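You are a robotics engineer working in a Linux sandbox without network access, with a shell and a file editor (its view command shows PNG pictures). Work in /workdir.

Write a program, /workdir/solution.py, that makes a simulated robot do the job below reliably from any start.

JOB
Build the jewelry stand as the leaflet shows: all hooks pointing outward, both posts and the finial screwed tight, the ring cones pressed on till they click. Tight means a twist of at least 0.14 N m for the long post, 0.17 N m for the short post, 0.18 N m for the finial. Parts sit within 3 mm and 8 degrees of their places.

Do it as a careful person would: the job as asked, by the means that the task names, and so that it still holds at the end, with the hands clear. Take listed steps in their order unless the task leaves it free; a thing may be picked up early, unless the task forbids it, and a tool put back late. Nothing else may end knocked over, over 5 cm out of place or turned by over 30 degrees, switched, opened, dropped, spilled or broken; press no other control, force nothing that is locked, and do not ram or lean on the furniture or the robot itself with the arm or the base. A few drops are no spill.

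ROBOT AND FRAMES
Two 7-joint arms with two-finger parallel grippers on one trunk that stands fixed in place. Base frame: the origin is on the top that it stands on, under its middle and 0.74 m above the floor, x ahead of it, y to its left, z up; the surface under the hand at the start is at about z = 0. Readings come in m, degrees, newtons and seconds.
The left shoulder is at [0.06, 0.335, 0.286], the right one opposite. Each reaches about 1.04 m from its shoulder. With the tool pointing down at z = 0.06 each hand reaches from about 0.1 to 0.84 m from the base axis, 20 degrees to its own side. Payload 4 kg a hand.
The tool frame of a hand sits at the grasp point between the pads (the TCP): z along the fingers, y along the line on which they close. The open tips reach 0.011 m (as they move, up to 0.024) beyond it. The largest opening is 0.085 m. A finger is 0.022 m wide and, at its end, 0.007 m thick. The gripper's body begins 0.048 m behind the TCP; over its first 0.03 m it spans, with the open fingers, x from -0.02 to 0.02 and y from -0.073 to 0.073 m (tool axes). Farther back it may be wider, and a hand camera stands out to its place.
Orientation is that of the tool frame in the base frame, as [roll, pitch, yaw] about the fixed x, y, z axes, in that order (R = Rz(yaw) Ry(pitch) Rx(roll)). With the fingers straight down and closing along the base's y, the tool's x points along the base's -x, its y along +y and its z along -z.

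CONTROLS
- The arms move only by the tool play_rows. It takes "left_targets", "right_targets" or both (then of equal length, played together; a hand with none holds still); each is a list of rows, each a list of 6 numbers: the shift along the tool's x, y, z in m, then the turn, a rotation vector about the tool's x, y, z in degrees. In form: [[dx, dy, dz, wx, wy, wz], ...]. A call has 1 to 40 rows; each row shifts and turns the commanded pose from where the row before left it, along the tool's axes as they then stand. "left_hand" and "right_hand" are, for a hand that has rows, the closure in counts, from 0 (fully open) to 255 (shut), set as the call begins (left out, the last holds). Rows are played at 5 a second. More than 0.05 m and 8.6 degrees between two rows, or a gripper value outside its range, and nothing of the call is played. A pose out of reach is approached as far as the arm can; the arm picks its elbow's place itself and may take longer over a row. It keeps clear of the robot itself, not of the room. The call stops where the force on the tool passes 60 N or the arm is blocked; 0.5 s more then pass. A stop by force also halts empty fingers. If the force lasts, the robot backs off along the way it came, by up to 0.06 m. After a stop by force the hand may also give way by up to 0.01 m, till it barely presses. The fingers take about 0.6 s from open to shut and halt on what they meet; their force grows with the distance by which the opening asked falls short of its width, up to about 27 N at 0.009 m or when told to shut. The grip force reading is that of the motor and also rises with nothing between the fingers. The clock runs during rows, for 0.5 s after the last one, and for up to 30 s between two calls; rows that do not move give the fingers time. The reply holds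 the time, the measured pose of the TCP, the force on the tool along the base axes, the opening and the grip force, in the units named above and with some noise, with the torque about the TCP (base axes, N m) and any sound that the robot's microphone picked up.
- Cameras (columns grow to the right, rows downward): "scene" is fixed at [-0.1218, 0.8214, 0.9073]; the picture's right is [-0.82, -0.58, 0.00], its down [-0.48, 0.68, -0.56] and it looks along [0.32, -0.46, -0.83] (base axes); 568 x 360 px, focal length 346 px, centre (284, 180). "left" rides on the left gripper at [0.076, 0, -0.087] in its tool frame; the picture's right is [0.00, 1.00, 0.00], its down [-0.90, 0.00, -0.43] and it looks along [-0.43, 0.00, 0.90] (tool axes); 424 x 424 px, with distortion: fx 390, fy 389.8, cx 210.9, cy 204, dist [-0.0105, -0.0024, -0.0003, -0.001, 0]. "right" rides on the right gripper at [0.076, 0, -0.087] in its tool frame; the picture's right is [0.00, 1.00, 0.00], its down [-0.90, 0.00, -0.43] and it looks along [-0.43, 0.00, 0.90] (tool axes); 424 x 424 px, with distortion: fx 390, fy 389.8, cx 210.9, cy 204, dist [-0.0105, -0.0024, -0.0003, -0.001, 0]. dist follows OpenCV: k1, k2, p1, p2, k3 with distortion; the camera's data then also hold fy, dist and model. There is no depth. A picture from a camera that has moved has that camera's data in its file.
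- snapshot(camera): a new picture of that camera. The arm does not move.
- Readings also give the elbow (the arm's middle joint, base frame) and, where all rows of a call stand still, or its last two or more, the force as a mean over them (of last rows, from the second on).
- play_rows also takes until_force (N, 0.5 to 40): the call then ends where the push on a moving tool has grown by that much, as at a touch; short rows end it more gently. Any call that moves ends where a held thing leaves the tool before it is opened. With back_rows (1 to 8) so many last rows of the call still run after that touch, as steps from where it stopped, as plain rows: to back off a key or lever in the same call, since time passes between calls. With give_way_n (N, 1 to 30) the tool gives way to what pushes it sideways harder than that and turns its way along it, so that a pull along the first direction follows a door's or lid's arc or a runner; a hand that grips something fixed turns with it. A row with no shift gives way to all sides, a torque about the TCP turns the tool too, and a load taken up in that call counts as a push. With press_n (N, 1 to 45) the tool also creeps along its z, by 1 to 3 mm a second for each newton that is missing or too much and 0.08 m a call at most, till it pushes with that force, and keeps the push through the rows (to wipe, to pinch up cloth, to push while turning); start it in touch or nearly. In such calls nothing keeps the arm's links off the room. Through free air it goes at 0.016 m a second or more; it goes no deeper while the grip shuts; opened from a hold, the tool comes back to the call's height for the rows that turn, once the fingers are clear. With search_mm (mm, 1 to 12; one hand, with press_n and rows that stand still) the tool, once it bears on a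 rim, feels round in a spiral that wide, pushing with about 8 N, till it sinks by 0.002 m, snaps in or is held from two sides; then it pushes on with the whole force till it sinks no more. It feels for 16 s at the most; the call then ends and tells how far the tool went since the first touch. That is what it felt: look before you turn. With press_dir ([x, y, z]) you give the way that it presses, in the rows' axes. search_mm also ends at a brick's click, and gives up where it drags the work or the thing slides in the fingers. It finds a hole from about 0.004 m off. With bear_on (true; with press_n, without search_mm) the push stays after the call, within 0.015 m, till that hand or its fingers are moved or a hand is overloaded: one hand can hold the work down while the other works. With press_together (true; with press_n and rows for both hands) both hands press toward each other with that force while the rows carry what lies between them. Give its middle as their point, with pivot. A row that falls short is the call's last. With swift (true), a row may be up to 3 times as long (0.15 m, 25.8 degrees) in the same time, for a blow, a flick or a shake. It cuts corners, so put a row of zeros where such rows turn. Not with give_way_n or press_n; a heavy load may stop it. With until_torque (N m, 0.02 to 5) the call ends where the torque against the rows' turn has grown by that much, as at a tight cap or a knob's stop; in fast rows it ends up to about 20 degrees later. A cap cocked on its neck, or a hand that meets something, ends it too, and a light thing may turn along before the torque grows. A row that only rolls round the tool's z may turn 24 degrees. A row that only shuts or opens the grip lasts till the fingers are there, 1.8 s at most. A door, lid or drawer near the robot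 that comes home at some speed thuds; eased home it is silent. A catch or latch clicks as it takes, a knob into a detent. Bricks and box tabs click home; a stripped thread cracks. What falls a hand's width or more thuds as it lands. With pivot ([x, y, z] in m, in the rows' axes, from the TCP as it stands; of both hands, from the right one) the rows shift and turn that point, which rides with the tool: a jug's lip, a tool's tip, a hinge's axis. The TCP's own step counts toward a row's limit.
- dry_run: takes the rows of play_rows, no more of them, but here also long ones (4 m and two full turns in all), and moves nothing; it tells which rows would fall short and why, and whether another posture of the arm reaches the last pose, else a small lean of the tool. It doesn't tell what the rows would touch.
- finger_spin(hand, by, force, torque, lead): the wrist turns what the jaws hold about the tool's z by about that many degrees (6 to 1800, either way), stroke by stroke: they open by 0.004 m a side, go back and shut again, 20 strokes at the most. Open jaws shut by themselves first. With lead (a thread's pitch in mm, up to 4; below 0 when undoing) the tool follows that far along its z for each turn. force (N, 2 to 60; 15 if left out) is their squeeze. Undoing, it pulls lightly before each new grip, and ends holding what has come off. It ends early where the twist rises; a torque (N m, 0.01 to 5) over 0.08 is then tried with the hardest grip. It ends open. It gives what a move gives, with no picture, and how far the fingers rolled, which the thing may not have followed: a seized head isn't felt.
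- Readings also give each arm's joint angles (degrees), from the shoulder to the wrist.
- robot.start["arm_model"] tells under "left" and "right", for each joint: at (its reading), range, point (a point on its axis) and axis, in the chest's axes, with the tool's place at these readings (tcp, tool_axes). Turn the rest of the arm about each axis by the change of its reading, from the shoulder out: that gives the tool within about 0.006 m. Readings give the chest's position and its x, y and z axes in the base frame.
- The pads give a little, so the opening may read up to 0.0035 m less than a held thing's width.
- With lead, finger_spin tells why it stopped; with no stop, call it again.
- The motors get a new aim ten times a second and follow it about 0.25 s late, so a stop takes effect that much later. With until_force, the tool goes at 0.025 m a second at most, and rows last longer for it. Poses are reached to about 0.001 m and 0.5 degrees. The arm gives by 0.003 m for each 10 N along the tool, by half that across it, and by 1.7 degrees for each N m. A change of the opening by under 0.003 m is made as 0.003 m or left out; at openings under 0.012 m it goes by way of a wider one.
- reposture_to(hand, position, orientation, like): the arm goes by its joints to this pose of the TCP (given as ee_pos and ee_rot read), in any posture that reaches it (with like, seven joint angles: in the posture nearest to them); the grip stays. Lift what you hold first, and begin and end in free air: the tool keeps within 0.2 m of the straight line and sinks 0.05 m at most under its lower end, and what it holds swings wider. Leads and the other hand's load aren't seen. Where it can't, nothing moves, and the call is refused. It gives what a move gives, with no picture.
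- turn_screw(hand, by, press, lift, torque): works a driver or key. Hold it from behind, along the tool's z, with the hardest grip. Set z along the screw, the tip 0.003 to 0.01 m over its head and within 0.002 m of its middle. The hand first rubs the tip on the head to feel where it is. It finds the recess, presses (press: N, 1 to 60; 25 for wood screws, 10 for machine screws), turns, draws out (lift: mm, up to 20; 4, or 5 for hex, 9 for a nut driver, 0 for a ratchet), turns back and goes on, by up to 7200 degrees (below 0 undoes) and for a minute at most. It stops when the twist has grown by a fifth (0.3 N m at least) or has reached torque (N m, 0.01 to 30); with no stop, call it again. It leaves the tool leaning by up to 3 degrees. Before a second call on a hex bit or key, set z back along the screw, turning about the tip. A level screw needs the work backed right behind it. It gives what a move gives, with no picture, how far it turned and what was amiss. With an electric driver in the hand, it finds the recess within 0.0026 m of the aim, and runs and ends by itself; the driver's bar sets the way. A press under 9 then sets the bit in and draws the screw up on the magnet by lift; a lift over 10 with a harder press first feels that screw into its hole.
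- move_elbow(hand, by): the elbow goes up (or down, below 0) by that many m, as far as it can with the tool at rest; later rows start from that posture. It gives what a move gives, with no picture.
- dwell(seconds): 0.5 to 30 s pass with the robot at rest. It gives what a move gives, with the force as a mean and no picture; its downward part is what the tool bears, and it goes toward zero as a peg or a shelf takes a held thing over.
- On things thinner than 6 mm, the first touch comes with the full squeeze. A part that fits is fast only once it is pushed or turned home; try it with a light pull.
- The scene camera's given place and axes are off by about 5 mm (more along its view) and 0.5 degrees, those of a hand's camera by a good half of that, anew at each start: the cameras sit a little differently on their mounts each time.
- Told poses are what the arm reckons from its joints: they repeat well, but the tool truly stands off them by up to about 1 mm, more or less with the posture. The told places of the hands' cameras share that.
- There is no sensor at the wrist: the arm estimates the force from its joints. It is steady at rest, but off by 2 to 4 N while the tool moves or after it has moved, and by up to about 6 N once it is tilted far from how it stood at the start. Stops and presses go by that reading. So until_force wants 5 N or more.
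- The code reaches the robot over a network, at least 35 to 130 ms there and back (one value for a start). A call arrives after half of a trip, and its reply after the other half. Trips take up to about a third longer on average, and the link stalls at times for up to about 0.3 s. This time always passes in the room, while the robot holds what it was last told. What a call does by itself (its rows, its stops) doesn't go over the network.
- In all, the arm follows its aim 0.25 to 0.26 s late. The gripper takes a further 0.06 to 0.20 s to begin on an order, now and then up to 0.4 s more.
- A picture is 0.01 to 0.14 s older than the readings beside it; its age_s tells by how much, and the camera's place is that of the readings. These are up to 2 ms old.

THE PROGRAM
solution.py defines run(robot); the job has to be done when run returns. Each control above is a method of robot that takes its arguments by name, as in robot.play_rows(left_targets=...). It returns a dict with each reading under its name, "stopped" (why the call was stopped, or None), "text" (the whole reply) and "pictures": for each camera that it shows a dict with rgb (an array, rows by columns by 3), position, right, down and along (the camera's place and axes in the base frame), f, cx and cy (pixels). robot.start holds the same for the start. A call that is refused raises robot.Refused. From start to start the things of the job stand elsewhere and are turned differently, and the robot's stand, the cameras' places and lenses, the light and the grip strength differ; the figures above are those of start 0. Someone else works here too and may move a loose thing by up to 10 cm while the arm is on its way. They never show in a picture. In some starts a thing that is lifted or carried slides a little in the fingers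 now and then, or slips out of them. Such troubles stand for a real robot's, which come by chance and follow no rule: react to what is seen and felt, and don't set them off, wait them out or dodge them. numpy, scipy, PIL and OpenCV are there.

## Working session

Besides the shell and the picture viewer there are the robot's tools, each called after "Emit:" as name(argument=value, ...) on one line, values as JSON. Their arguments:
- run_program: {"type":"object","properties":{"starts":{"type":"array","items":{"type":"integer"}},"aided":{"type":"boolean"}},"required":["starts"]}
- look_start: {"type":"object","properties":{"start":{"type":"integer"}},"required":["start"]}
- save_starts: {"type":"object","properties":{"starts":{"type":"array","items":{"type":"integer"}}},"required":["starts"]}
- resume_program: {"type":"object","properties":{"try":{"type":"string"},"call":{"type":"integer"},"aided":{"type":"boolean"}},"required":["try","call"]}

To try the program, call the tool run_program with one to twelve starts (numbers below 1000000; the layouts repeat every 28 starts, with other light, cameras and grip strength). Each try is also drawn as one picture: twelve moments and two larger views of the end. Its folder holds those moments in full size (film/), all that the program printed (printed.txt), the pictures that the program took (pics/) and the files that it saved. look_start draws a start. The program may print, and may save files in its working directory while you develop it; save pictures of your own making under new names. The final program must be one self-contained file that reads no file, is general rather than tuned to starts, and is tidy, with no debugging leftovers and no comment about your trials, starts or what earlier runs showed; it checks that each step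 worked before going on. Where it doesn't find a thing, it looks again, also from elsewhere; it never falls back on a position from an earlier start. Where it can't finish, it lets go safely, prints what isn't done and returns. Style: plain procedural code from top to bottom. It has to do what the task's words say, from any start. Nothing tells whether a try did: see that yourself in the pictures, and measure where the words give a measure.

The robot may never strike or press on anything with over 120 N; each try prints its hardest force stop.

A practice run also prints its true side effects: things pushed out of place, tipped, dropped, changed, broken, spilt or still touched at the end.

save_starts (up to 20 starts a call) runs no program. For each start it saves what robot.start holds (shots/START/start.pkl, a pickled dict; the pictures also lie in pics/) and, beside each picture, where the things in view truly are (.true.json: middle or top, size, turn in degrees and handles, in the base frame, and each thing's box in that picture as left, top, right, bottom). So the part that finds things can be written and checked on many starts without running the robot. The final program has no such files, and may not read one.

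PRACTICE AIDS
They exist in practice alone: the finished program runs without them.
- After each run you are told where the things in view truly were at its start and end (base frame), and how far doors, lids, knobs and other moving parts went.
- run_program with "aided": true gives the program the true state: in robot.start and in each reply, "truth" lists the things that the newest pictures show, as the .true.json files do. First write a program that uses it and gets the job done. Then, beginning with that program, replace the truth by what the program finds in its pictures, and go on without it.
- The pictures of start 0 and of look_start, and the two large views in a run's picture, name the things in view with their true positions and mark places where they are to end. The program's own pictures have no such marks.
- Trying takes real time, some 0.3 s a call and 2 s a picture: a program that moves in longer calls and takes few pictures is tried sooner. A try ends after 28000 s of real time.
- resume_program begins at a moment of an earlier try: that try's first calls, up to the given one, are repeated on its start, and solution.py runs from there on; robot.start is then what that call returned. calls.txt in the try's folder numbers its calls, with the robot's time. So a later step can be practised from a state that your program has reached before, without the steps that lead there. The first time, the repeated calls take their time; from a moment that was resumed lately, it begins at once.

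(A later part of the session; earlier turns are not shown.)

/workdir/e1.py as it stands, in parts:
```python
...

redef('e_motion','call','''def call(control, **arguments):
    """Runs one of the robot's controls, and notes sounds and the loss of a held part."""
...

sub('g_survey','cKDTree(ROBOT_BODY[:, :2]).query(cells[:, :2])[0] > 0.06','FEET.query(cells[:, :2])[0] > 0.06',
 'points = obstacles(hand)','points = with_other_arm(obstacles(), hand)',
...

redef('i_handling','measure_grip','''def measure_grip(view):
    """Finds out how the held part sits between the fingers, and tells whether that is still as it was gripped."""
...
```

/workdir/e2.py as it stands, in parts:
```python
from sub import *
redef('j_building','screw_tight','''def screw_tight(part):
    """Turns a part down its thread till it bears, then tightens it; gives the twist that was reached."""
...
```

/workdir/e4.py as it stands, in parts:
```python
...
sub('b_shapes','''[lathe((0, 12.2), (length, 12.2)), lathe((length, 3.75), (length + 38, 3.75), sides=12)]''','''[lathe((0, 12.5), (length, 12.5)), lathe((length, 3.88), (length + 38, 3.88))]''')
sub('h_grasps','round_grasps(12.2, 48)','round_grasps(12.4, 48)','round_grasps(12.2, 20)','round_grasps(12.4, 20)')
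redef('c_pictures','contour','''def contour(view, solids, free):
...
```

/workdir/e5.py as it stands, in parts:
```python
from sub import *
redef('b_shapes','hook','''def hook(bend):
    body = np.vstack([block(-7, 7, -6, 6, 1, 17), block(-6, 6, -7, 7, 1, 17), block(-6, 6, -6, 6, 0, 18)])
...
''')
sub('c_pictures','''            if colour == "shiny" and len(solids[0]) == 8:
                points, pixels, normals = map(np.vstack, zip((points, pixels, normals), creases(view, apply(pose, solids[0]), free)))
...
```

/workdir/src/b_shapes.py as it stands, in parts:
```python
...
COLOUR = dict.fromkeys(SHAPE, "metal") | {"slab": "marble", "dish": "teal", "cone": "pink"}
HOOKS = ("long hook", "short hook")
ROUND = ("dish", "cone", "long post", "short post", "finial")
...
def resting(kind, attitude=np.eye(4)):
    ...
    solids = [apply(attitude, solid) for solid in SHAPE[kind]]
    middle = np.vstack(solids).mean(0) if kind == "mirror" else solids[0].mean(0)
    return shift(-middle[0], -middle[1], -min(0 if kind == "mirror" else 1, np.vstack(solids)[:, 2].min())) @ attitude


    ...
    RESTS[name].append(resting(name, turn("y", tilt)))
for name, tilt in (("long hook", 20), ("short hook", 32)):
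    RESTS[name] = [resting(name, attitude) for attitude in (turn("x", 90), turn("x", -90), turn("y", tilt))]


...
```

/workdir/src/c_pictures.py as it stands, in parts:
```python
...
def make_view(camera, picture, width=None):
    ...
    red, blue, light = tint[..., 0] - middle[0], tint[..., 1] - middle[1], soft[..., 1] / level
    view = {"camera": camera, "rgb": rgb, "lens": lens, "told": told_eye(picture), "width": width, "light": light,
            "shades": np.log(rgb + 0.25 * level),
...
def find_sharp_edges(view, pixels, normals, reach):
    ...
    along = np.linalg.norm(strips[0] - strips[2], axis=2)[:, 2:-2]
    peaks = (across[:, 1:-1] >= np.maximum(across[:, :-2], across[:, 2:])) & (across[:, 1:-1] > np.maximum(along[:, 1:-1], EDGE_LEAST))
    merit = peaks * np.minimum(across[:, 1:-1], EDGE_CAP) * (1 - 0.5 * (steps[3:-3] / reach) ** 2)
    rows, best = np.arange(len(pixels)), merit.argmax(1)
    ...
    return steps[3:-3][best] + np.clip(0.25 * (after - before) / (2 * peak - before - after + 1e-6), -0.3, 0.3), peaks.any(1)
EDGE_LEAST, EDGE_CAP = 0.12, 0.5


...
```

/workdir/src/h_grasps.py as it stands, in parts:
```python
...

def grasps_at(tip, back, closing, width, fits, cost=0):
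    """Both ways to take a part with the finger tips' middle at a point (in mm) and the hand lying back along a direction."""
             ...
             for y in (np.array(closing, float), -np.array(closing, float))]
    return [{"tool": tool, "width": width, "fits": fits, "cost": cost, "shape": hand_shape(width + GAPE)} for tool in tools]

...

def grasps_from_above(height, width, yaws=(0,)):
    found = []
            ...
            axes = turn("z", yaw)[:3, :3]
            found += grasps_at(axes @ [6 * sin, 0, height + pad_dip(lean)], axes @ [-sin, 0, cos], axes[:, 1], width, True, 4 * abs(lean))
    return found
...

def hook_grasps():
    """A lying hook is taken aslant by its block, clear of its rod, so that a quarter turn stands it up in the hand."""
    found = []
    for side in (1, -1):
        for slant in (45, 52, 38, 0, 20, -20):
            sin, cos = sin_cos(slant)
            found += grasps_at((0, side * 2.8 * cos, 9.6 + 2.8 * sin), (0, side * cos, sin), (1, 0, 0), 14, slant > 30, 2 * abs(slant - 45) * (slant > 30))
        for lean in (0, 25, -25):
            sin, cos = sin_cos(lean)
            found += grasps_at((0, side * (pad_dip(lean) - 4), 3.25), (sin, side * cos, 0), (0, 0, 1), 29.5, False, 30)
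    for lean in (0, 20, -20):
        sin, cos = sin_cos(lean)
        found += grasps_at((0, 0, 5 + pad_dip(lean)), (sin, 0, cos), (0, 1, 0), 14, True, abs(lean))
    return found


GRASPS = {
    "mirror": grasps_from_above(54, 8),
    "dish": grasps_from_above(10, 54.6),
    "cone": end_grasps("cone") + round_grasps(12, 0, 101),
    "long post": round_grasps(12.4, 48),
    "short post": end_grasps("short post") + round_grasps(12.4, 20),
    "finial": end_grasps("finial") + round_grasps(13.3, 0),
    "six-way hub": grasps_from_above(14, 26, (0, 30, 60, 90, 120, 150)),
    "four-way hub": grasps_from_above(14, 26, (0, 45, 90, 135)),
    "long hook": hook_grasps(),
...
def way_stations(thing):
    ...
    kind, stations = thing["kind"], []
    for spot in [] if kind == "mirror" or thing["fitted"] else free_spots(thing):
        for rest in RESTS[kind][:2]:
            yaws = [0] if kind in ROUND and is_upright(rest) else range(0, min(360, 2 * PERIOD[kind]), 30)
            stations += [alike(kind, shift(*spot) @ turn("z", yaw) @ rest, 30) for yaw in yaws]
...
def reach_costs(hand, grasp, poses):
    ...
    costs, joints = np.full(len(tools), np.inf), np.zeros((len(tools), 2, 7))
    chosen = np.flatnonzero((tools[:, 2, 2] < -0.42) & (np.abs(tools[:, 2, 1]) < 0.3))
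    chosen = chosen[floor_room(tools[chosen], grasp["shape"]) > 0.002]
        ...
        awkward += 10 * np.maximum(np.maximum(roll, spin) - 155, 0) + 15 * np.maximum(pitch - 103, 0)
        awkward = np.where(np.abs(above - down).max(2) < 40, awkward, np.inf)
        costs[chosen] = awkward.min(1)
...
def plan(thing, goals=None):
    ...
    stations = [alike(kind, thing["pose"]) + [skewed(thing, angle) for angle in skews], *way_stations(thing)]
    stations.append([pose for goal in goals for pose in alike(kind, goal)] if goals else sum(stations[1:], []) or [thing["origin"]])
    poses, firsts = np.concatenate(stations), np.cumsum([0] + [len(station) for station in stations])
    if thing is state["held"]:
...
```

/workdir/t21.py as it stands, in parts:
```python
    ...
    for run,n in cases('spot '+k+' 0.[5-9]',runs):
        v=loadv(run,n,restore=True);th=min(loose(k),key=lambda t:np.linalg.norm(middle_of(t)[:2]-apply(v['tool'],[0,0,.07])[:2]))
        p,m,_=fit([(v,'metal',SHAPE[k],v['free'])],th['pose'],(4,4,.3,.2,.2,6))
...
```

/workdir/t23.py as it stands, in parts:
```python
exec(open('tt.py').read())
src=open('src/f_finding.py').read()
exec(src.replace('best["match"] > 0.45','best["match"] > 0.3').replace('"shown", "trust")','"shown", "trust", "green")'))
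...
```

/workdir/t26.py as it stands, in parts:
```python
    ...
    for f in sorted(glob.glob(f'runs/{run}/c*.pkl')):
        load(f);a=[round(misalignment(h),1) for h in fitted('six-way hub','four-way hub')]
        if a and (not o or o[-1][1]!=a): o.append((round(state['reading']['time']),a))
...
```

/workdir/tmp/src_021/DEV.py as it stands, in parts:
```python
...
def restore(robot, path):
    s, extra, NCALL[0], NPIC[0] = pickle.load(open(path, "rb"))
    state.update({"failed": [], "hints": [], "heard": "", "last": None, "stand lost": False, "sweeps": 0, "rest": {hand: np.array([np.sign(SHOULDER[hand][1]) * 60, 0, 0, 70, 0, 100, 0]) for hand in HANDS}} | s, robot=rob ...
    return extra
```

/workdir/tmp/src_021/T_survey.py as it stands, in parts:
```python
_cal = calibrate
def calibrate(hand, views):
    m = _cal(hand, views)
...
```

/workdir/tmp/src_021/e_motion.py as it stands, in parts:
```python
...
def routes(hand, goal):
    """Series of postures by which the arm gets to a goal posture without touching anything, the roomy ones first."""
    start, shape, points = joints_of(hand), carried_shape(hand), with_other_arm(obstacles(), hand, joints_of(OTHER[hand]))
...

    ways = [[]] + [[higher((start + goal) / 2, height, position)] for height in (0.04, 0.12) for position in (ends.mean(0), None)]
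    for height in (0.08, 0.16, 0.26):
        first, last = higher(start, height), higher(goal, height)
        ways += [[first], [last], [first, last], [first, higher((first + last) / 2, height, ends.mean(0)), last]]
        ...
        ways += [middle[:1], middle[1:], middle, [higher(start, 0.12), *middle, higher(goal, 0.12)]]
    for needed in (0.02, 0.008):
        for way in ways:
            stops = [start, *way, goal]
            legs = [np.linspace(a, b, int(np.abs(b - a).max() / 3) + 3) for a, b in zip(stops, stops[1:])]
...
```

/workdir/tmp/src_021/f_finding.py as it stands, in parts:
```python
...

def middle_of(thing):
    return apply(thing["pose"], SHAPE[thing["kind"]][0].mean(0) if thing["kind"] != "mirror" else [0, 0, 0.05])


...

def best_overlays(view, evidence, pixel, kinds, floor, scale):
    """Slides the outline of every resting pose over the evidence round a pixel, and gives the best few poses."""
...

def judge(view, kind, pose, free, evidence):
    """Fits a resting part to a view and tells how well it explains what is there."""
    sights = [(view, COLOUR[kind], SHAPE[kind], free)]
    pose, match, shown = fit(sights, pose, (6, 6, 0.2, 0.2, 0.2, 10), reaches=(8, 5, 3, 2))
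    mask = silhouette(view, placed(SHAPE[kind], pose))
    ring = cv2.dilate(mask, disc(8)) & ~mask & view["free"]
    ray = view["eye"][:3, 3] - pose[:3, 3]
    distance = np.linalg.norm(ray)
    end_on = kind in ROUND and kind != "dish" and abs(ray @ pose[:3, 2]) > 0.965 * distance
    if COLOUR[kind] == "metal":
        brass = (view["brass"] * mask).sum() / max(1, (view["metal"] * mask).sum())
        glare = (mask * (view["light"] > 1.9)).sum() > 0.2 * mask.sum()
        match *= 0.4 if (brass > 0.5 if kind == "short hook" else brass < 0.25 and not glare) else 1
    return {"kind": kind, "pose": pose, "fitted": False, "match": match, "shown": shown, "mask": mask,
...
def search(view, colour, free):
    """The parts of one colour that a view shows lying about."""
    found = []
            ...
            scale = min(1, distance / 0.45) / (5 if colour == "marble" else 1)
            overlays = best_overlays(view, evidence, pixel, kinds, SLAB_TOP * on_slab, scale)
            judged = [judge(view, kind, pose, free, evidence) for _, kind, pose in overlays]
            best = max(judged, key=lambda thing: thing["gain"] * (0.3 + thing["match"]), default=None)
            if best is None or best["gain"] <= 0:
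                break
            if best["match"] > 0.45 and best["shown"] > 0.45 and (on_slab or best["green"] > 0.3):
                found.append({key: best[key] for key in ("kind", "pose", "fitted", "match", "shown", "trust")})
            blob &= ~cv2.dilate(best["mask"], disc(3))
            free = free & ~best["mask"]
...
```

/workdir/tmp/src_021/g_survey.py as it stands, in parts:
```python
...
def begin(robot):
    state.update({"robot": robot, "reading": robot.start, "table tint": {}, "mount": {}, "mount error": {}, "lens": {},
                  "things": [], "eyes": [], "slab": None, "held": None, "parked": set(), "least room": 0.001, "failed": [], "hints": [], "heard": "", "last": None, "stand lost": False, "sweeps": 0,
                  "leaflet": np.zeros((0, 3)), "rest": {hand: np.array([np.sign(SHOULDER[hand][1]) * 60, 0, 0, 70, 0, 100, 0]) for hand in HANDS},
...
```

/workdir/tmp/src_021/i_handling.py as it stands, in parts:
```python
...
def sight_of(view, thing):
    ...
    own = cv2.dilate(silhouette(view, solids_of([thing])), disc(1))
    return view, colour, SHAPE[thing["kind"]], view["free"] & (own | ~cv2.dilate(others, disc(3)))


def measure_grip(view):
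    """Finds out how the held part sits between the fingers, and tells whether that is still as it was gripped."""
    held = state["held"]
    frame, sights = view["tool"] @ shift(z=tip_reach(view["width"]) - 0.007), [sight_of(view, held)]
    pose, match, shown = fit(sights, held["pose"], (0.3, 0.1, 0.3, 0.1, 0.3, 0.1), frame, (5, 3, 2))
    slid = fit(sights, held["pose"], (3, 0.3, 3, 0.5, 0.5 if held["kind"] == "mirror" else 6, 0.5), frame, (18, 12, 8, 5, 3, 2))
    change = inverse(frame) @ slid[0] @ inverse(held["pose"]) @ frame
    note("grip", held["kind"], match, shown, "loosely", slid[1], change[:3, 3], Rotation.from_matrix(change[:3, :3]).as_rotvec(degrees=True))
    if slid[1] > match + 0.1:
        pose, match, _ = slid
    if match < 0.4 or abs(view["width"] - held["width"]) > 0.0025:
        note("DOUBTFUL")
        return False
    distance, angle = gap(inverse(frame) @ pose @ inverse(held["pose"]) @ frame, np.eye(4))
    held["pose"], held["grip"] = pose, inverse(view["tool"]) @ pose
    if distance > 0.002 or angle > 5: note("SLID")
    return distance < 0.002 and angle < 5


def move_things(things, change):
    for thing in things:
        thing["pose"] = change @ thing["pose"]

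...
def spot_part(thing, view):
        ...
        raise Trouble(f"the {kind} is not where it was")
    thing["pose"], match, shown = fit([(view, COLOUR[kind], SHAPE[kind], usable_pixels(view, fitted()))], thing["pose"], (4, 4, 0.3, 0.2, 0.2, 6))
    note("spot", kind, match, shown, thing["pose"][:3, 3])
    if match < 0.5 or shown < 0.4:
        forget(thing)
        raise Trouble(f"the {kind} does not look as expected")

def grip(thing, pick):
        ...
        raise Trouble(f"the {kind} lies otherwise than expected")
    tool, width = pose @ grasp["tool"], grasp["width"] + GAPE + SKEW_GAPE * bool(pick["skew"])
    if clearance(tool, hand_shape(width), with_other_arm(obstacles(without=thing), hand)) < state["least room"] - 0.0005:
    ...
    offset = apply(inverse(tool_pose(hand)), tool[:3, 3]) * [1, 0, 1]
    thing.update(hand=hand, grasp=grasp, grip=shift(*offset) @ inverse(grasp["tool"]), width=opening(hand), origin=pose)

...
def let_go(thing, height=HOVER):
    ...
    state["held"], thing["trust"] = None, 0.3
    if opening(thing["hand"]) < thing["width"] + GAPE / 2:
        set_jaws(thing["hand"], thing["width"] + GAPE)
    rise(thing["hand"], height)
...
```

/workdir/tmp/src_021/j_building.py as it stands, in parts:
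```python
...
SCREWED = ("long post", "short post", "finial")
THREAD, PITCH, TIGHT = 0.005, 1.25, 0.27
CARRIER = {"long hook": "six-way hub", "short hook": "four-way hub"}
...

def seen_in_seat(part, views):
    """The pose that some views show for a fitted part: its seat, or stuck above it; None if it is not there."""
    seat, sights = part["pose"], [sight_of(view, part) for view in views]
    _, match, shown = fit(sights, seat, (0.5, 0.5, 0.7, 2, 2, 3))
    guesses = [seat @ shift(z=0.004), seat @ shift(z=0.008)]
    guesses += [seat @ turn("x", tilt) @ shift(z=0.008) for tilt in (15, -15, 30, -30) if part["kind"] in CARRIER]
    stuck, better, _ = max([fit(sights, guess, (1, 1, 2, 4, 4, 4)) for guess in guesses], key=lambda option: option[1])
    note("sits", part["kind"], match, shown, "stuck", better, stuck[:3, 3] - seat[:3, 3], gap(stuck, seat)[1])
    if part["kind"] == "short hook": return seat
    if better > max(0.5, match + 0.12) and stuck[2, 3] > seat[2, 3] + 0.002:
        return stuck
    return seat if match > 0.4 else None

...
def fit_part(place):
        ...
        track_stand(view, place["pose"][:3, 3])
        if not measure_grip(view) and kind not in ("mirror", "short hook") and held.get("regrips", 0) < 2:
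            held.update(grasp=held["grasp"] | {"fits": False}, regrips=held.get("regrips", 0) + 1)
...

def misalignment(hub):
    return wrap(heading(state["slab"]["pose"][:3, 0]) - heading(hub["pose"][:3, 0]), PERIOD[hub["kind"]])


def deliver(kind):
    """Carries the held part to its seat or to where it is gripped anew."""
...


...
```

```bash
cd /workdir && cat > e6.py <<'EOF'
from sub import *
import re
for f in ('c_pictures',):
    p=f'src/{f}.py';s=open(p).read().replace('"shiny"','"sharp"').replace('\nEDGE_LEAST, EDGE_CAP = 0.12, 0.5','').replace('EDGE_LEAST','0.12').replace('EDGE_CAP','0.5');open(p,'w').write(s)
sub('b_shapes','''for name, tilt in (("long hook", 20), ("short hook", 32)):
    RESTS[name] = [resting(name, attitude) for attitude in (turn("x", 90), turn("x", -90), turn("y", tilt))]
''','''for name, tilt, upside_down in (("long hook", 20, 173.6), ("short hook", 32, 170.7)):
    RESTS[name] = [resting(name, attitude) for attitude in (turn("x", 90), turn("x", -90), turn("y", tilt), turn("y", upside_down))]
RESTS["mirror"].append(resting("mirror", turn("x", 90)))
''','''    middle = np.vstack(solids).mean(0) if kind == "mirror" else solids[0].mean(0)
    return shift(-middle[0], -middle[1], -min(0 if kind == "mirror" else 1, np.vstack(solids)[:, 2].min())) @ attitude
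''','''    middle = apply(attitude, MIDDLE[kind])
    return shift(-middle[0], -middle[1], -np.vstack(solids)[:, 2].min()) @ attitude
''','''HOOKS = (''','''MIDDLE = {kind: SHAPE[kind][0].mean(0) for kind in SHAPE} | {"mirror": np.array([0, 0, 0.05])}
HOOKS = (''','''RESTS["mirror"].append(resting("mirror", turn("x", 90)))''','''RESTS["mirror"] = [np.eye(4), resting("mirror", turn("x", 90))]''')
redef('f_finding','middle_of','''def middle_of(thing):
    return apply(thing["pose"], MIDDLE[thing["kind"]])
''')
redef('h_grasps','hook_grasps','''def hook_grasps():
    """A lying hook is taken aslant by its block, clear of its rod, so that a quarter turn stands it up in the hand."""
    found = []
    for side in (1, -1):
        for slant in (45, 52, 38, 0, 20, -20, -45):
            sin, cos = sin_cos(slant)
            found += grasps_at((0, side * 2.8 * cos, 9.6 + 2.8 * sin), (0, side * cos, sin), (1, 0, 0), 14, slant > 30, 2 * abs(slant - 45) * (slant > 30))
        for lean in (0, 25, -25, 45, -45):
            sin, cos = sin_cos(lean)
            found += grasps_at((-2 * sin, side * (pad_dip(lean) - 4), 3.1), (sin, side * cos, 0), (0, 0, 1), 29.8, False, 30 + 4 * max(0, abs(lean) - 25))
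    for lean in (0, 20, -20, 45, -45):
        sin, cos = sin_cos(lean)
        found += grasps_at((-2 * sin, 0, 5 + pad_dip(lean)), (sin, 0, cos), (0, 1, 0), 14, True, abs(lean) + 4 * max(0, abs(lean) - 20))
    return found


def mirror_grasps():
    """A mirror that has fallen over is taken aslant across its rim."""
    found = grasps_from_above(54, 8)
    for side in (1, -1):
        for slant in (45, 35, 55):
            sin, cos = sin_cos(slant)
            found += grasps_at((0, side * (pad_dip(slant) - 2.3), 50 - 6 * sin), (0, side * cos, sin), (1, 0, 0), 63.7, True, 300 + 4 * abs(slant - 45))
    return found
''')
sub('h_grasps','''"mirror": grasps_from_above(54, 8),''','''"mirror": mirror_grasps(),''',
'''    for spot in [] if kind == "mirror" or thing["fitted"] else free_spots(thing):
        for rest in RESTS[kind][:2]:
''','''    for spot in [] if thing["fitted"] else free_spots(thing):
        for rest in RESTS[kind][kind == "mirror":3]:
''','''(np.abs(tools[:, 2, 1]) < 0.3))''','''(np.abs(tools[:, 2, 1]) < 0.56))''',
'''        awkward = np.where(np.abs(above''','''        awkward += 1000 * np.abs(tools[chosen, 2, 1:2])
        awkward = np.where(np.abs(above''',
'''def grasps_at(tip, back, closing, width, fits, cost=0):''','''def grasps_at(tip, back, closing, width, fits, cost=0, gape=GAPE):''',
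'''"cost": cost, "shape": hand_shape(width + GAPE)}''','''"cost": cost, "gape": gape, "shape": hand_shape(width + gape)}''',
'''def grasps_from_above(height, width, yaws=(0,)):''','''def grasps_from_above(height, width, yaws=(0,), gape=GAPE):''',
'''width, True, 4 * abs(lean))''','''width, True, 4 * abs(lean), gape)''',
'''(0, 30, 60, 90, 120, 150))''','''(0, 30, 60, 90, 120, 150), 0.007)''','''(0, 45, 90, 135))''','''(0, 45, 90, 135), 0.007)''',
'''    stations.append([pose for goal in goals for pose in alike(kind, goal)] if goals else sum(stations[1:], []) or [thing["origin"]])
''','''    stations.append([pose for goal in goals for pose in alike(kind, goal)] if goals else sum(stations[1:], []) or [thing["pose"]])
''')
sub('i_handling','''grasp["width"] + GAPE + SKEW_GAPE * bool(pick["skew"])''','''grasp["width"] + grasp["gape"] + SKEW_GAPE * bool(pick["skew"])''',
''', width=opening(hand), origin=pose)''',''', width=opening(hand))''',
'''thing["width"] + GAPE / 2:
        set_jaws(thing["hand"], thing["width"] + GAPE)''','''thing["width"] + 0.004:
        set_jaws(thing["hand"], thing["width"] + thing["grasp"]["gape"])''')
redef('i_handling','measure_grip','''def measure_grip(view):
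    """Finds out how the held part sits between the fingers, and tells whether that is still as it was gripped."""
    held = state["held"]
    frame, sights = view["tool"] @ shift(z=tip_reach(view["width"]) - 0.007), [(view, "sharp", SHAPE[held["kind"]], view["free"])]
    local, stiff = inverse(frame) @ held["pose"], held["kind"] == "mirror"
    pose, match, _ = fit(sights, held["pose"], (0.4, 0.2, 0.4, 0.3, 0.3 if stiff else 1, 0.3), frame, (4, 3, 2))
    note("grip", held["kind"], match, (inverse(frame) @ pose @ inverse(local))[:3, 3])
    if match < 0.75:
        steps = np.linspace(-0.008, 0.008, 5)
        guesses = [frame @ shift(x, 0, z) @ turn("y", angle) @ local for x in steps for z in steps for angle in ((0,) if stiff else (0, 15, -15))]
        slid, better, _ = best_fit(sights, guesses, (2, 0.2, 2, 0.3, 2 if stiff else 5, 0.3), frame, (7, 4, 3, 2))
        note("loosely", better, (inverse(frame) @ slid @ inverse(local))[:3, 3], gap(slid, held["pose"])[1])
        if better > max(match + 0.18, 0.62):
            pose, match = slid, better
    if match < 0.5 or abs(view["width"] - held["width"]) > 0.0025:
        note("DOUBTFUL")
        return False
    distance, angle = gap(inverse(frame) @ pose @ inverse(local), np.eye(4))
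    held["pose"], held["grip"] = pose, inverse(view["tool"]) @ pose
    if distance > 0.002 or angle > 5: note("SLID")
    return distance < 0.002 and angle < 5
''')
open('src/c_pictures.py','a').write('''

def best_fit(sights, guesses, *options):
    return max([fit(sights, guess, *options) for guess in guesses], key=lambda result: result[1])
''')
# low routes
sub('e_motion','''    ways = [[]] + [[higher((start + goal) / 2, height, position)] for height in (0.04, 0.12) for position in (ends.mean(0), None)]
    for height in (0.08, 0.16, 0.26):
''','''    def along_line(height, stops, bow):
        parts = np.arange(1, stops + 1) / (stops + 1)
        aside = bow * np.cross(ends[1] - ends[0], [0, 0, 1])
        return [higher(start + part * (goal - start), height, ends[0] + part * (ends[1] - ends[0]) + np.sin(np.pi * part) * aside) for part in parts]

    low = [[]] + [along_line(height, stops, bow) for height in (0.015, 0.05) for stops in (1, 3) for bow in (0, 0.25, -0.25)]
    ways = [[higher((start + goal) / 2, height)] for height in (0.04, 0.12)] + [along_line(0.12, stops, 0) for stops in (1, 3)]
    for height in (0.08, 0.16, 0.26):
''','''    for needed in (0.02, 0.008):
        for way in ways:
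''','''    for needed, group in ((0.02, low), (0.012, low), (0.02, ways), (0.008, ways)):
        for way in group:
''','''the roomy ones first.''','''the low and roomy ones first.''')
EOF
python e6.py && cat > t27.py <<'EOF'
exec(open('t19.py').read().split("if __name__")[0])
for run,n in cases('sits ',sorted(glob.glob('runs/021*'))+['runs/016_start4']):
    v=loadv(run,n,restore=True)
    part=min(fitted()[1:],key=lambda t:np.linalg.norm(middle_of(t)-apply(v['tool'],[0,0,.02])+[0,0,.06])+(1 if t['trust']!=.3 else 0)) if 0 else None
    L=open(run+'/log.txt').read().split(f'picture {n} ')[1];k=re.search(r'sits (.*?) [01]\.',L)[1]
    if not fitted(k): continue
    part=min(fitted(k),key=lambda t:np.linalg.norm(middle_of(t)[:2]-v['tool'][:2,3]))
    try: track_stand(v,part['pose'][:3,3])
    except Trouble: pass
    out=[]
    for mode in (COLOUR[k],'sharp'):
        s=list(sight_of(v,part));s[1]=mode;seat=part['pose'];R=(8,5,3,2) if mode!='sharp' else (5,3,2)
        m=fit([s],seat,(.5,.5,.7,2,2,3),None,R)
        G=[seat@shift(z=z) for z in (.004,.008)]+[seat@turn('x',a)@shift(z=.008) for a in (15,-15,30,-30) if k in HOOKS]
        st=best_fit([s],G,(1,1,2,4,4,4),None,R)
        out.append('%.2f (%.1f) %.2f %.1f|'%(m[1],m[2],st[1],1e3*(st[0][2,3]-seat[2,3])))
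    print(k[:7],run[-8:-6],run[-1],n,*out)
EOF
python t27.py | sort -s -k1,1 | pr -2 -t -w 130
```

```text
cone 1_ 0 26 0.85 (1.0) 0.81 0.6| 0.72 (1.0) 0.66 2.1|		 long ho 1_ 0 78 0.81 (0.4) 0.80 0.9| 0.81 (0.4) 0.43 6.8|
cone 1_ 0 31 0.91 (1.0) 0.87 0.6| 0.81 (1.0) 0.80 0.9|		 long po 1_ 2 53 0.53 (1.0) 0.51 2.0| 0.78 (1.0) 0.83 0.2|
cone 1_ 0 38 0.72 (1.0) 0.71 2.1| 0.67 (1.0) 0.63 7.5|		 long ho 1_ 2 59 0.88 (0.9) 0.87 3.0| 0.93 (0.9) 0.89 2.6|
cone 1_ 2 32 0.77 (1.0) 0.78 0.1| 0.58 (1.0) 0.51 0.8|		 long ho 1_ 2 62 0.97 (0.7) 0.93 2.4| 0.85 (0.8) 0.73 3.3|
cone 1_ 2 39 0.91 (1.0) 0.89 1.8| 0.75 (1.0) 0.71 2.5|		 long ho 1_ 2 67 0.83 (0.8) 0.82 1.1| 0.87 (0.8) 0.63 7.2|
cone 1_ 2 50 0.89 (1.0) 0.93 1.9| 0.89 (1.0) 0.89 2.6|		 long ho 1_ 2 72 0.65 (0.5) 0.67 0.8| 0.84 (0.5) 0.45 7.8|
cone 1_ 3 34 0.89 (1.0) 0.84 0.7| 0.77 (1.0) 0.76 1.2|		 long ho 1_ 2 77 0.92 (0.8) 0.90 1.2| 0.90 (0.8) 0.60 7.1|
cone 1_ 3 41 0.69 (1.0) 0.69 0.9| 0.61 (1.0) 0.61 1.2|		 long po 1_ 3 51 0.50 (1.0) 0.49 2.2| 0.89 (1.0) 0.85 1.1|
cone 1_ 3 48 0.90 (1.0) 0.87 2.0| 0.71 (1.0) 0.74 2.5|		 mirror 1_ 0 18 0.83 (0.5) 0.80 4.0| 0.93 (0.5) 0.70 3.3|
dish 1_ 0 21 0.62 (1.0) 0.62 -0.3| 0.83 (1.0) 0.82 -0.7|	 mirror 1_ 2 23 0.83 (0.5) 0.97 3.8| 0.99 (0.4) 0.88 2.1|
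dish 1_ 2 27 0.77 (1.0) 0.77 -0.9| 0.86 (1.0) 0.89 -1.1|	 mirror 1_ 2 24 0.69 (0.6) 0.78 7.6| 0.70 (0.6) 0.75 4.3|
dish 1_ 3 27 0.76 (1.0) 0.76 -0.2| 0.70 (1.0) 0.91 -0.8|	 mirror 1_ 3 22 0.99 (0.4) 0.96 3.4| 0.92 (0.5) 0.93 -1.4|
finial 1_ 0 128 0.56 (0.4) 0.52 4.5| 0.50 (0.2) 0.47 7.3|	 short p 1_ 0 100 0.70 (0.6) 0.77 3.8| 0.82 (0.6) 0.85 3.4|
four-wa 1_ 0 104 0.94 (0.5) 0.95 1.0| 0.93 (0.5) 0.95 1.2|	 short p 1_ 0 101 0.78 (0.3) 0.95 4.0| 0.84 (0.3) 0.93 4.0|
long po 1_ 0 41 0.56 (1.0) 0.52 1.3| 0.82 (1.0) 0.81 0.6|	 short h 1_ 0 107 0.43 (0.6) 0.42 7.2| 0.74 (0.7) 0.72 2.9|
long ho 1_ 0 47 0.93 (0.8) 0.91 2.5| 0.90 (0.8) 0.71 3.4|	 short h 1_ 0 113 0.49 (0.8) 0.49 0.7| 0.79 (0.8) 0.46 6.7|
long ho 1_ 0 50 0.79 (0.8) 0.80 0.7| 0.90 (0.8) 0.50 6.9|	 short h 1_ 0 118 0.64 (0.8) 0.62 0.1| 0.70 (0.8) 0.38 6.5|
long ho 1_ 0 54 0.83 (0.8) 0.85 0.5| 0.93 (0.8) 0.48 2.4|	 six-way 1_ 0 44 0.87 (0.9) 0.87 -0.3| 0.88 (0.9) 0.88 -0.4|
long ho 1_ 0 58 0.72 (0.8) 0.71 1.1| 0.78 (0.8) 0.46 7.0|	 six-way 1_ 2 56 0.92 (0.9) 0.94 0.7| 0.96 (0.9) 0.96 1.1|
long ho 1_ 0 63 0.54 (0.5) 0.54 0.4| 0.82 (0.5) 0.49 6.9|	 six-way 1_ 3 54 0.84 (0.9) 0.84 0.4| 0.93 (0.9) 0.93 0.1|Traceback (most recent call last):
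  File "/workdir/t27.py", line 5, in <module>
    L=open(run+'/log.txt').read().split(f'picture {n} ')[1];k=re.search(r'sits (.*?) [01]\.',L)[1]
                                                              ~~~~~~~~~~~~~~~~~~~~~~~~~~~~~~~~~^^^
TypeError: 'NoneType' object is not subscriptable
```

```bash
cd /workdir && cat > e7.py <<'EOF'
from sub import *
redef('f_finding','best_overlays','''def best_overlays(view, evidence, pixel, rests, floor, scale):
    """Slides the outlines of some kinds and resting poses over the evidence round a pixel, and gives their poses, the best first."""
    small = cv2.resize(evidence, None, fx=scale, fy=scale, interpolation=cv2.INTER_AREA)
    rows, columns = np.nonzero(small > 0.1)
    spot, padded, overlays = back_project(view, pixel, floor + 0.01)[0], np.pad(small, 200), []
    for kind, rest in rests if len(rows) else ():
        period, tries = PERIOD[kind] if is_upright(rest) else 360, []
        for yaw in [0] if kind in ROUND and is_upright(rest) else range(0, period, 15 if period == 360 else 8):
            pose = shift(spot[0], spot[1], floor) @ turn("z", yaw) @ rest
            flats = [(project(view, solid) + 0.5) * scale - 0.5 for solid in placed(SHAPE[kind], pose)]
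            low, high = np.floor(np.vstack(flats).min(0)).astype(int), np.ceil(np.vstack(flats).max(0)).astype(int)
            size = np.minimum(high - low + 1, 200)
            corner = np.array([columns.min(), rows.min()]) - size * 2 // 3
            end = np.array([columns.max(), rows.max()]) + size * 2 // 3 + 2
            window = padded[corner[1] + 200:end[1] + 200, corner[0] + 200:end[0] + 200]
            template = paint([flat - low for flat in flats], size[::-1]).astype(np.float32)
            _, gain, _, at = cv2.minMaxLoc(cv2.matchTemplate(window, template, cv2.TM_CCORR))
            middle = apply(pose, MIDDLE[kind])
            moved = back_project(view, project(view, middle[None]) + (corner + at - low) / scale, middle[2])[0]
            tries.append((gain, kind, shift(*(moved - middle)) @ pose))
        overlays += sorted(tries, key=lambda overlay: -overlay[0])[:2]
    return [(kind, pose) for _, kind, pose in sorted(overlays, key=lambda overlay: -overlay[0])]


def fit_loose(kind, pose, play, *seen):
    """Fits a part to some views, each with its usable pixels: by colour, and metal also by sharp edges, as it mirrors what is round it."""
    pose, match, shown = fit([(view, COLOUR[kind], SHAPE[kind], free) for view, free in seen], pose, play)
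    if COLOUR[kind] != "metal":
        return pose, match, shown
    crisp, sharpness, _ = fit([(view, "sharp", SHAPE[kind], free) for view, free in seen], pose, play, reaches=(5, 3, 2))
    if kind == "short hook":
        return crisp, max(sharpness - 0.05, (match + sharpness) / 2), shown
    return pose, (match + sharpness) / 2, shown


def right_metal(view, kind, mask):
    """Whether some pixels have the colour of a part's metal: silver for short hooks, or else brass, unless it glares."""
    brass = (view["brass"] * mask).sum() / max(1, (view["metal"] * mask).sum())
    glare = (mask * (view["light"] > 1.9)).sum() > 0.2 * mask.sum()
    return COLOUR[kind] != "metal" or (brass < 0.5 if kind == "short hook" else brass > 0.25 or glare)
''')
redef('f_finding','judge','''def judge(view, kind, pose, free, evidence):
    """Fits a resting part to a view and tells how well it explains what is there."""
    pose, match, shown = fit_loose(kind, pose, (6, 6, 0.2, 0.2, 0.2, 10), (view, free))
    mask = silhouette(view, placed(SHAPE[kind], pose))
    ring = cv2.dilate(mask, disc(8)) & ~mask & view["free"]
    ray = view["eye"][:3, 3] - pose[:3, 3]
    distance = np.linalg.norm(ray)
    end_on = kind in ROUND and kind != "dish" and abs(ray @ pose[:3, 2]) > 0.965 * distance
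    match *= 1 if right_metal(view, kind, mask) else 0.4
    return {"kind": kind, "pose": pose, "fitted": False, "match": match, "shown": shown, "mask": mask,
            "gain": (evidence * mask).sum(), "green": ((view["table"] + view["wood"]) * ring).sum() / max(1, ring.sum()),
            "trust": match * shown / (0.3 + distance) / (1 + end_on)}
''')
sub('f_finding','''    """The parts of one colour that a view shows lying about."""''','''    """The parts of one colour that a view shows lying about. What only looks a little like one is noted in the view."""''',
'''            overlays = best_overlays(view, evidence, pixel, kinds, SLAB_TOP * on_slab, scale)
            judged = [judge(view, kind, pose, free, evidence) for _, kind, pose in overlays]
''','''            overlays = best_overlays(view, evidence, pixel, [(kind, rest) for kind in kinds for rest in RESTS[kind]], SLAB_TOP * on_slab, scale)
            judged = [judge(view, kind, pose, free, evidence) for kind, pose in overlays[:8]]
''','''            if best["match"] > 0.45 and best["shown"] > 0.45 and (on_slab or best["green"] > 0.3):
                found.append({key: best[key] for key in ("kind", "pose", "fitted", "match", "shown", "trust")})
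''','''            if best["match"] > 0.55 and best["shown"] > 0.45 and (on_slab or best["green"] > 0.3):
                found.append({key: best[key] for key in ("kind", "pose", "fitted", "match", "trust")})
            elif on_slab or best["green"] > 0.3:
                view["oddities"] += [(best["match"], kind, middle_of(best)) for kind in kinds if right_metal(view, kind, blob)]
''')
sub('c_pictures','''"width": width, "light": light,''','''"width": width, "light": light, "oddities": [],''')
sub('g_survey','''def calibrate(hand, views):''','''def examine(kind, spot):
    """Looks from two sides for a part that may lie askew or on something."""
    others = [thing for thing in state["things"] if thing["fitted"] or np.linalg.norm(middle_of(thing) - spot) > 0.025]
    seen = [(view, usable_pixels(view, others)) for view in [look_at(spot, 0.28) for _ in range(2)]]
    around = placed([lathe((0, 75), (40, 75))], shift(*spot[:2]))
    near, far = [(view[COLOUR[kind]] * silhouette(view, around) - 0.3).astype(np.float32) * free for view, free in seen]
    attitudes = [turn("y", pitch) @ turn("x", roll) for pitch in (0, 30, -30, 65, -65) for roll in range(0, 360, 45)]
    if kind in ROUND:
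        attitudes = [turn("y", pitch) for pitch in range(0, 181, 15)]
    rests, view, fits = RESTS[kind] + [resting(kind, attitude) for attitude in attitudes], seen[0][0], []
    for _, pose in best_overlays(view, near, project(view, spot[None])[0], [(kind, rest) for rest in rests], 0, 0.6)[:16]:
        ray = view["eye"][:3, 3] - apply(pose, MIDDLE[kind])
        lifted = [shift(*ray * height / ray[2]) @ pose for height in np.arange(-0.008, 0.04, 0.004)]
        pose = max(lifted, key=lambda option: (far * silhouette(seen[1][0], placed(SHAPE[kind], option))).sum())
        fits.append(fit_loose(kind, pose, (4, 4, 4, 10, 10, 10), *seen))
    pose, match, _ = max(fits, key=lambda result: result[1] * (result[2] > 0.5), default=(None, 0, 0))
    note("EXAMINED", kind, match, pose if pose is None else pose[:3, 2:].ravel())
    if match > 0.6 and right_metal(view, kind, silhouette(view, placed(SHAPE[kind], pose))):
        found = {"kind": kind, "pose": pose, "fitted": False, "match": match, "trust": CERTAIN}
        state["things"] = [thing for thing in state["things"] if thing["fitted"] or not same_place(thing, found)] + [found]


def calibrate(hand, views):''')
sub('f_finding','''def middle_of(thing):''','''CERTAIN = 9


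def middle_of(thing):''')
sub('h_grasps','''range(0, min(360, 2 * PERIOD[kind]), 30)''','''range(0, 2 * PERIOD[kind] if "hub" in kind else 360, 30)''')
sub('i_handling','''    return view, colour, SHAPE[thing["kind"]], view''','''    return view, colour if colour == "pink" else "sharp", SHAPE[thing["kind"]], view''',
'''    thing["pose"], match, shown = fit([(view, COLOUR[kind], SHAPE[kind], usable_pixels(view, fitted()))], thing["pose"], (4, 4, 0.3, 0.2, 0.2, 6))
''','''    thing["pose"], match, shown = fit_loose(kind, thing["pose"], (4, 4, 0.3, 0.2, 0.2, 6), (view, usable_pixels(view, fitted())))
''','''    if match < 0.5 or shown < 0.4:
        forget(thing)
''','''    if match < (0.45 if thing["trust"] == CERTAIN else 0.62) or shown < 0.4:
        forget(thing)
        examine(kind, middle_of(thing))
''')
redef('j_building','seen_in_seat','''def seen_in_seat(part, views):
    """The pose that some views show for a fitted part: its seat, or stuck above it; None if it is not there."""
    seat, sights = part["pose"], [sight_of(view, part) for view in views]
    _, match, shown = fit(sights, seat, (0.5, 0.5, 0.7, 2, 2, 3), None, (5, 3, 2))
    guesses = [seat @ shift(z=height) for height in (0.003, 0.006, 0.009, 0.012)]
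    guesses += [seat @ turn("x", tilt) @ shift(z=height) for tilt in (15, -15, 30, -30) for height in (0.005, 0.009) if part["kind"] in HOOKS]
    stuck, better, _ = best_fit(sights, guesses, (1, 1, 2, 4, 4, 4), None, (8, 5, 3, 2))
    note("sits", part["kind"], match, shown, "stuck", better, stuck[:3, 3] - seat[:3, 3], gap(stuck, seat)[1])
    if better > max(0.55, match + 0.15) and stuck[2, 3] > seat[2, 3] + 0.002:
        return stuck
    return seat if match > 0.45 else None
''')
sub('j_building','trust=9','trust=CERTAIN','''kind not in ("mirror", "short hook") and''','''kind != "mirror" and''',
'THREAD, PITCH, TIGHT = 0.005, 1.25, 0.27','THREAD, PITCH, TIGHT = 0.005, 1.25, 0.26\nCLAMPED = {"short post": "six-way hub", "finial": "four-way hub"}\nDRAG = {"six-way hub": 1, "four-way hub": 3}')
redef('j_building','misalignment','''def misalignment(hub):
    return wrap(heading(state["slab"]["pose"][:3, 0]) - heading(hub["pose"][:3, 0]), PERIOD[hub["kind"]])


def check_fitted(parts, spot):
    """Makes sure that some fitted parts are all still there; one that several views do not show is struck off."""
    for _ in range(3):
        view = look_at(spot, 0.3)
        track_stand(view, spot)
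        parts = [part for part in parts if seen_in_seat(part, [view]) is None]
        if not parts:
            return
    for part in parts:
        forget(part)
    raise Trouble(f"a {parts[0]['kind']} has left its seat")


def align_hub(hub):
    """Turns a hub into line with the slab, allowing for the screw on top to drag it along a little."""
    check_fitted(tier(hub)[1:], apply(hub["pose"], [0, 0, 0.02]))
    hub["turns"], angle = hub.get("turns", 0) + 1, misalignment(hub) + DRAG[hub["kind"]]
    hub["aligned"] = abs(angle) < 0.6 + 0.6 * hub["turns"]
    note("ALIGN", angle)
    if not hub["aligned"]:
        turn_hub(hub, angle)
''')
redef('j_building','make_way','''def helpful_turn(hook):
    """An angle by which to turn a hook's hub so that a free socket can be reached, or None."""
    hub = fitted(CARRIER[hook["kind"]])[0]
    parts, period = tier(hub), PERIOD[hub["kind"]]
    for angle in sorted(misalignment(hub) + np.arange(-180, 180, period / 2), key=abs)[1:]:
        change = about(hub["pose"][:3, 3], angle)
        move_things(parts, change)
        steps = plan(hook, open_seats(hook["kind"]))
        move_things(parts, inverse(change))
        if steps and plan(hub, [change @ hub["pose"]]):
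            return angle
    return None


def make_way(thing):
    """For a part that cannot be fitted as things stand: turns its hub, looks at it again, or moves a neighbour away."""
    angle = thing["kind"] in HOOKS and plan(thing) and helpful_turn(thing)
    if angle:
        return turn_hub(fitted(CARRIER[thing["kind"]])[0], angle)
    thing["snags"] = thing.get("snags", 0) + 1
    if thing["snags"] % 2:
        state["failed"].clear()
        view, thing["trust"] = look_at(middle_of(thing), 0.3), thing["trust"] * (thing["trust"] == CERTAIN)
        update_things(view)
        if not thing["trust"]:
            forget(thing)
        return None
    distances = [(np.linalg.norm(middle_of(other) - middle_of(thing)), other) for other in loose() if other is not thing]
    for distance, other in sorted(distances, key=lambda entry: entry[0]):
        steps = distance < 0.1 and plan(other)
        if steps:
            return take(other, steps[0])
    return search_for(thing["kind"])
''')
redef('j_building','follow_hint','''def examine_oddities(kind, views, most):
    """While a part is missing, takes a close look at the things in some views that might be it."""
    spots = [(match, spot) for view in views for match, odd_kind, spot in view["oddities"] if odd_kind == kind]
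    for _ in range(most):
        taken = cKDTree([middle_of(thing) for thing in state["things"]] + state["examined"][-6:])
        spots = [(match, spot) for match, spot in spots if taken.query(spot)[0] > 0.03]
        if spots and known(kind) < COUNT[kind]:
            state["examined"].append(max(spots, key=lambda entry: entry[0])[1])
            examine(kind, state["examined"][-1])


def follow_hint():
    """Looks for a part that has gone missing near where it was last known."""
    (kind, spot), views = state["hints"].pop(), []
    for distance in (0.38, 0.5, 0.45):
        if known(kind) < COUNT[kind]:
            views.append(look_at(spot, distance))
            update_things(views[-1])
    examine_oddities(kind, views, 2)
''')
redef('j_building','search_for','''def search_for(kind):
    state["sweeps"] += 1
    views = sweep_table([], state["sweeps"] % 3)
    for view in views:
        update_things(view)
    examine_oddities(kind, views, 4)
    raise Trouble(f"a {kind} was missing")
''')
sub('j_building','''    hubs = fitted({"short post": "six-way hub", "finial": "four-way hub"}.get(kind))
''','''    hubs = [hub for hub in fitted(CLAMPED.get(kind)) if not hub.get("aligned")]
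''','''    elif hubs and abs(misalignment(hubs[0])) > 2.5:
        turn_hub(hubs[0], misalignment(hubs[0]))
''','''    elif hubs:
        align_hub(hubs[0])
''')
sub('g_survey','''"eyes": [],''','''"eyes": [], "examined": [],''')
sub('DEV','''state.update({"failed": [],''','''state.update({"examined": [], "failed": [],''')
EOF
python e7.py && sed -i 's/^exec(src.replace.*/pass/; s/th\[.shown.\]/0/; s/th\[.green.\]/0/' t23.py && cat > t28.py <<'EOF'
exec(open('t19.py').read().split("if __name__")[0])
R={}
for run,n in cases(' spot ',sorted(glob.glob('runs/021*'))):
    v=loadv(run,n,restore=True);L=open(run+'/log.txt').read().split(f'picture {n} ')[1];m=re.search(r'spot (.*?) ([01]\.\d*) .*?\[(.*?)\]',L);k=m[1];c=np.array(m[3].split(),float)
    state.update({q:w for q,w in pickle.load(open(last(run[5:]),'rb'))[0].items() if q in('edges','clutter','hints')})
    t=time.time();update_things(v);t=time.time()-t
    th=min(loose(k),key=lambda t:np.linalg.norm(t['pose'][:3,3]-c),default=None)
    if th is None or np.linalg.norm(th['pose'][:3,3]-c)>.02: print('gone',run,n,k,m[2]);continue
    p,mm,s=fit_loose(k,th['pose'],(4,4,.3,.2,.2,6),(v,usable_pixels(v,fitted())))
    R.setdefault(k,[]).append('%.2f'%mm+('(%.1f)'%(1e3*np.linalg.norm(p[:3,3]-c)) if np.linalg.norm(p[:3,3]-c)>.0007 else '')+('[%s %d]'%(run[-1],n) if mm<.7 else ''))
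for k in R: print(k,*R[k])
EOF
python t28.py
```

```text
gone runs/021_start0 73 long hook 0.6754
gone runs/021_start0 81 long hook 0.7249
mirror 0.99 0.92 0.94 0.98
dish 0.98 0.82 0.97 0.97 0.97
cone 1.00 0.98 1.00 0.74 1.00 0.99 0.77 0.98 0.88 1.00 1.00 0.93 1.00 0.99 1.00 0.99 0.99 1.00 0.87 0.98 1.00 0.89 0.98 1.00 0.94 1.00 1.00 0.84 1.00 0.94 1.00 1.00 0.87
long post 0.94 0.94 0.95 0.91
six-way hub 0.78 0.82 0.87 0.83 0.82
long hook 0.90 0.79 0.83 0.74 0.75 0.89 0.82 0.93 0.73(19.4) 0.60(19.3)[0 72] 0.82 0.87 0.64(19.3)[0 80] 0.82 0.92 0.91 0.89 0.90 0.81 0.87 0.88 0.88 0.90 0.92 0.86 0.77 0.79 0.74 0.89 0.90 0.79(0.8) 0.80 0.35(1.5)[4 76] 0.32(1.2)[4 77] 0.33(0.9)[4 78] 0.70(0.7)[4 79] 0.86
short post 0.92 0.87 0.82 0.89 0.89 0.88 0.95 0.93 0.92
four-way hub 0.77 0.79
short hook 0.78 0.83 0.66(0.8)[0 109] 0.81 0.76 0.85 0.85 0.84 0.87
finial 0.92 0.92 0.92 0.88
```

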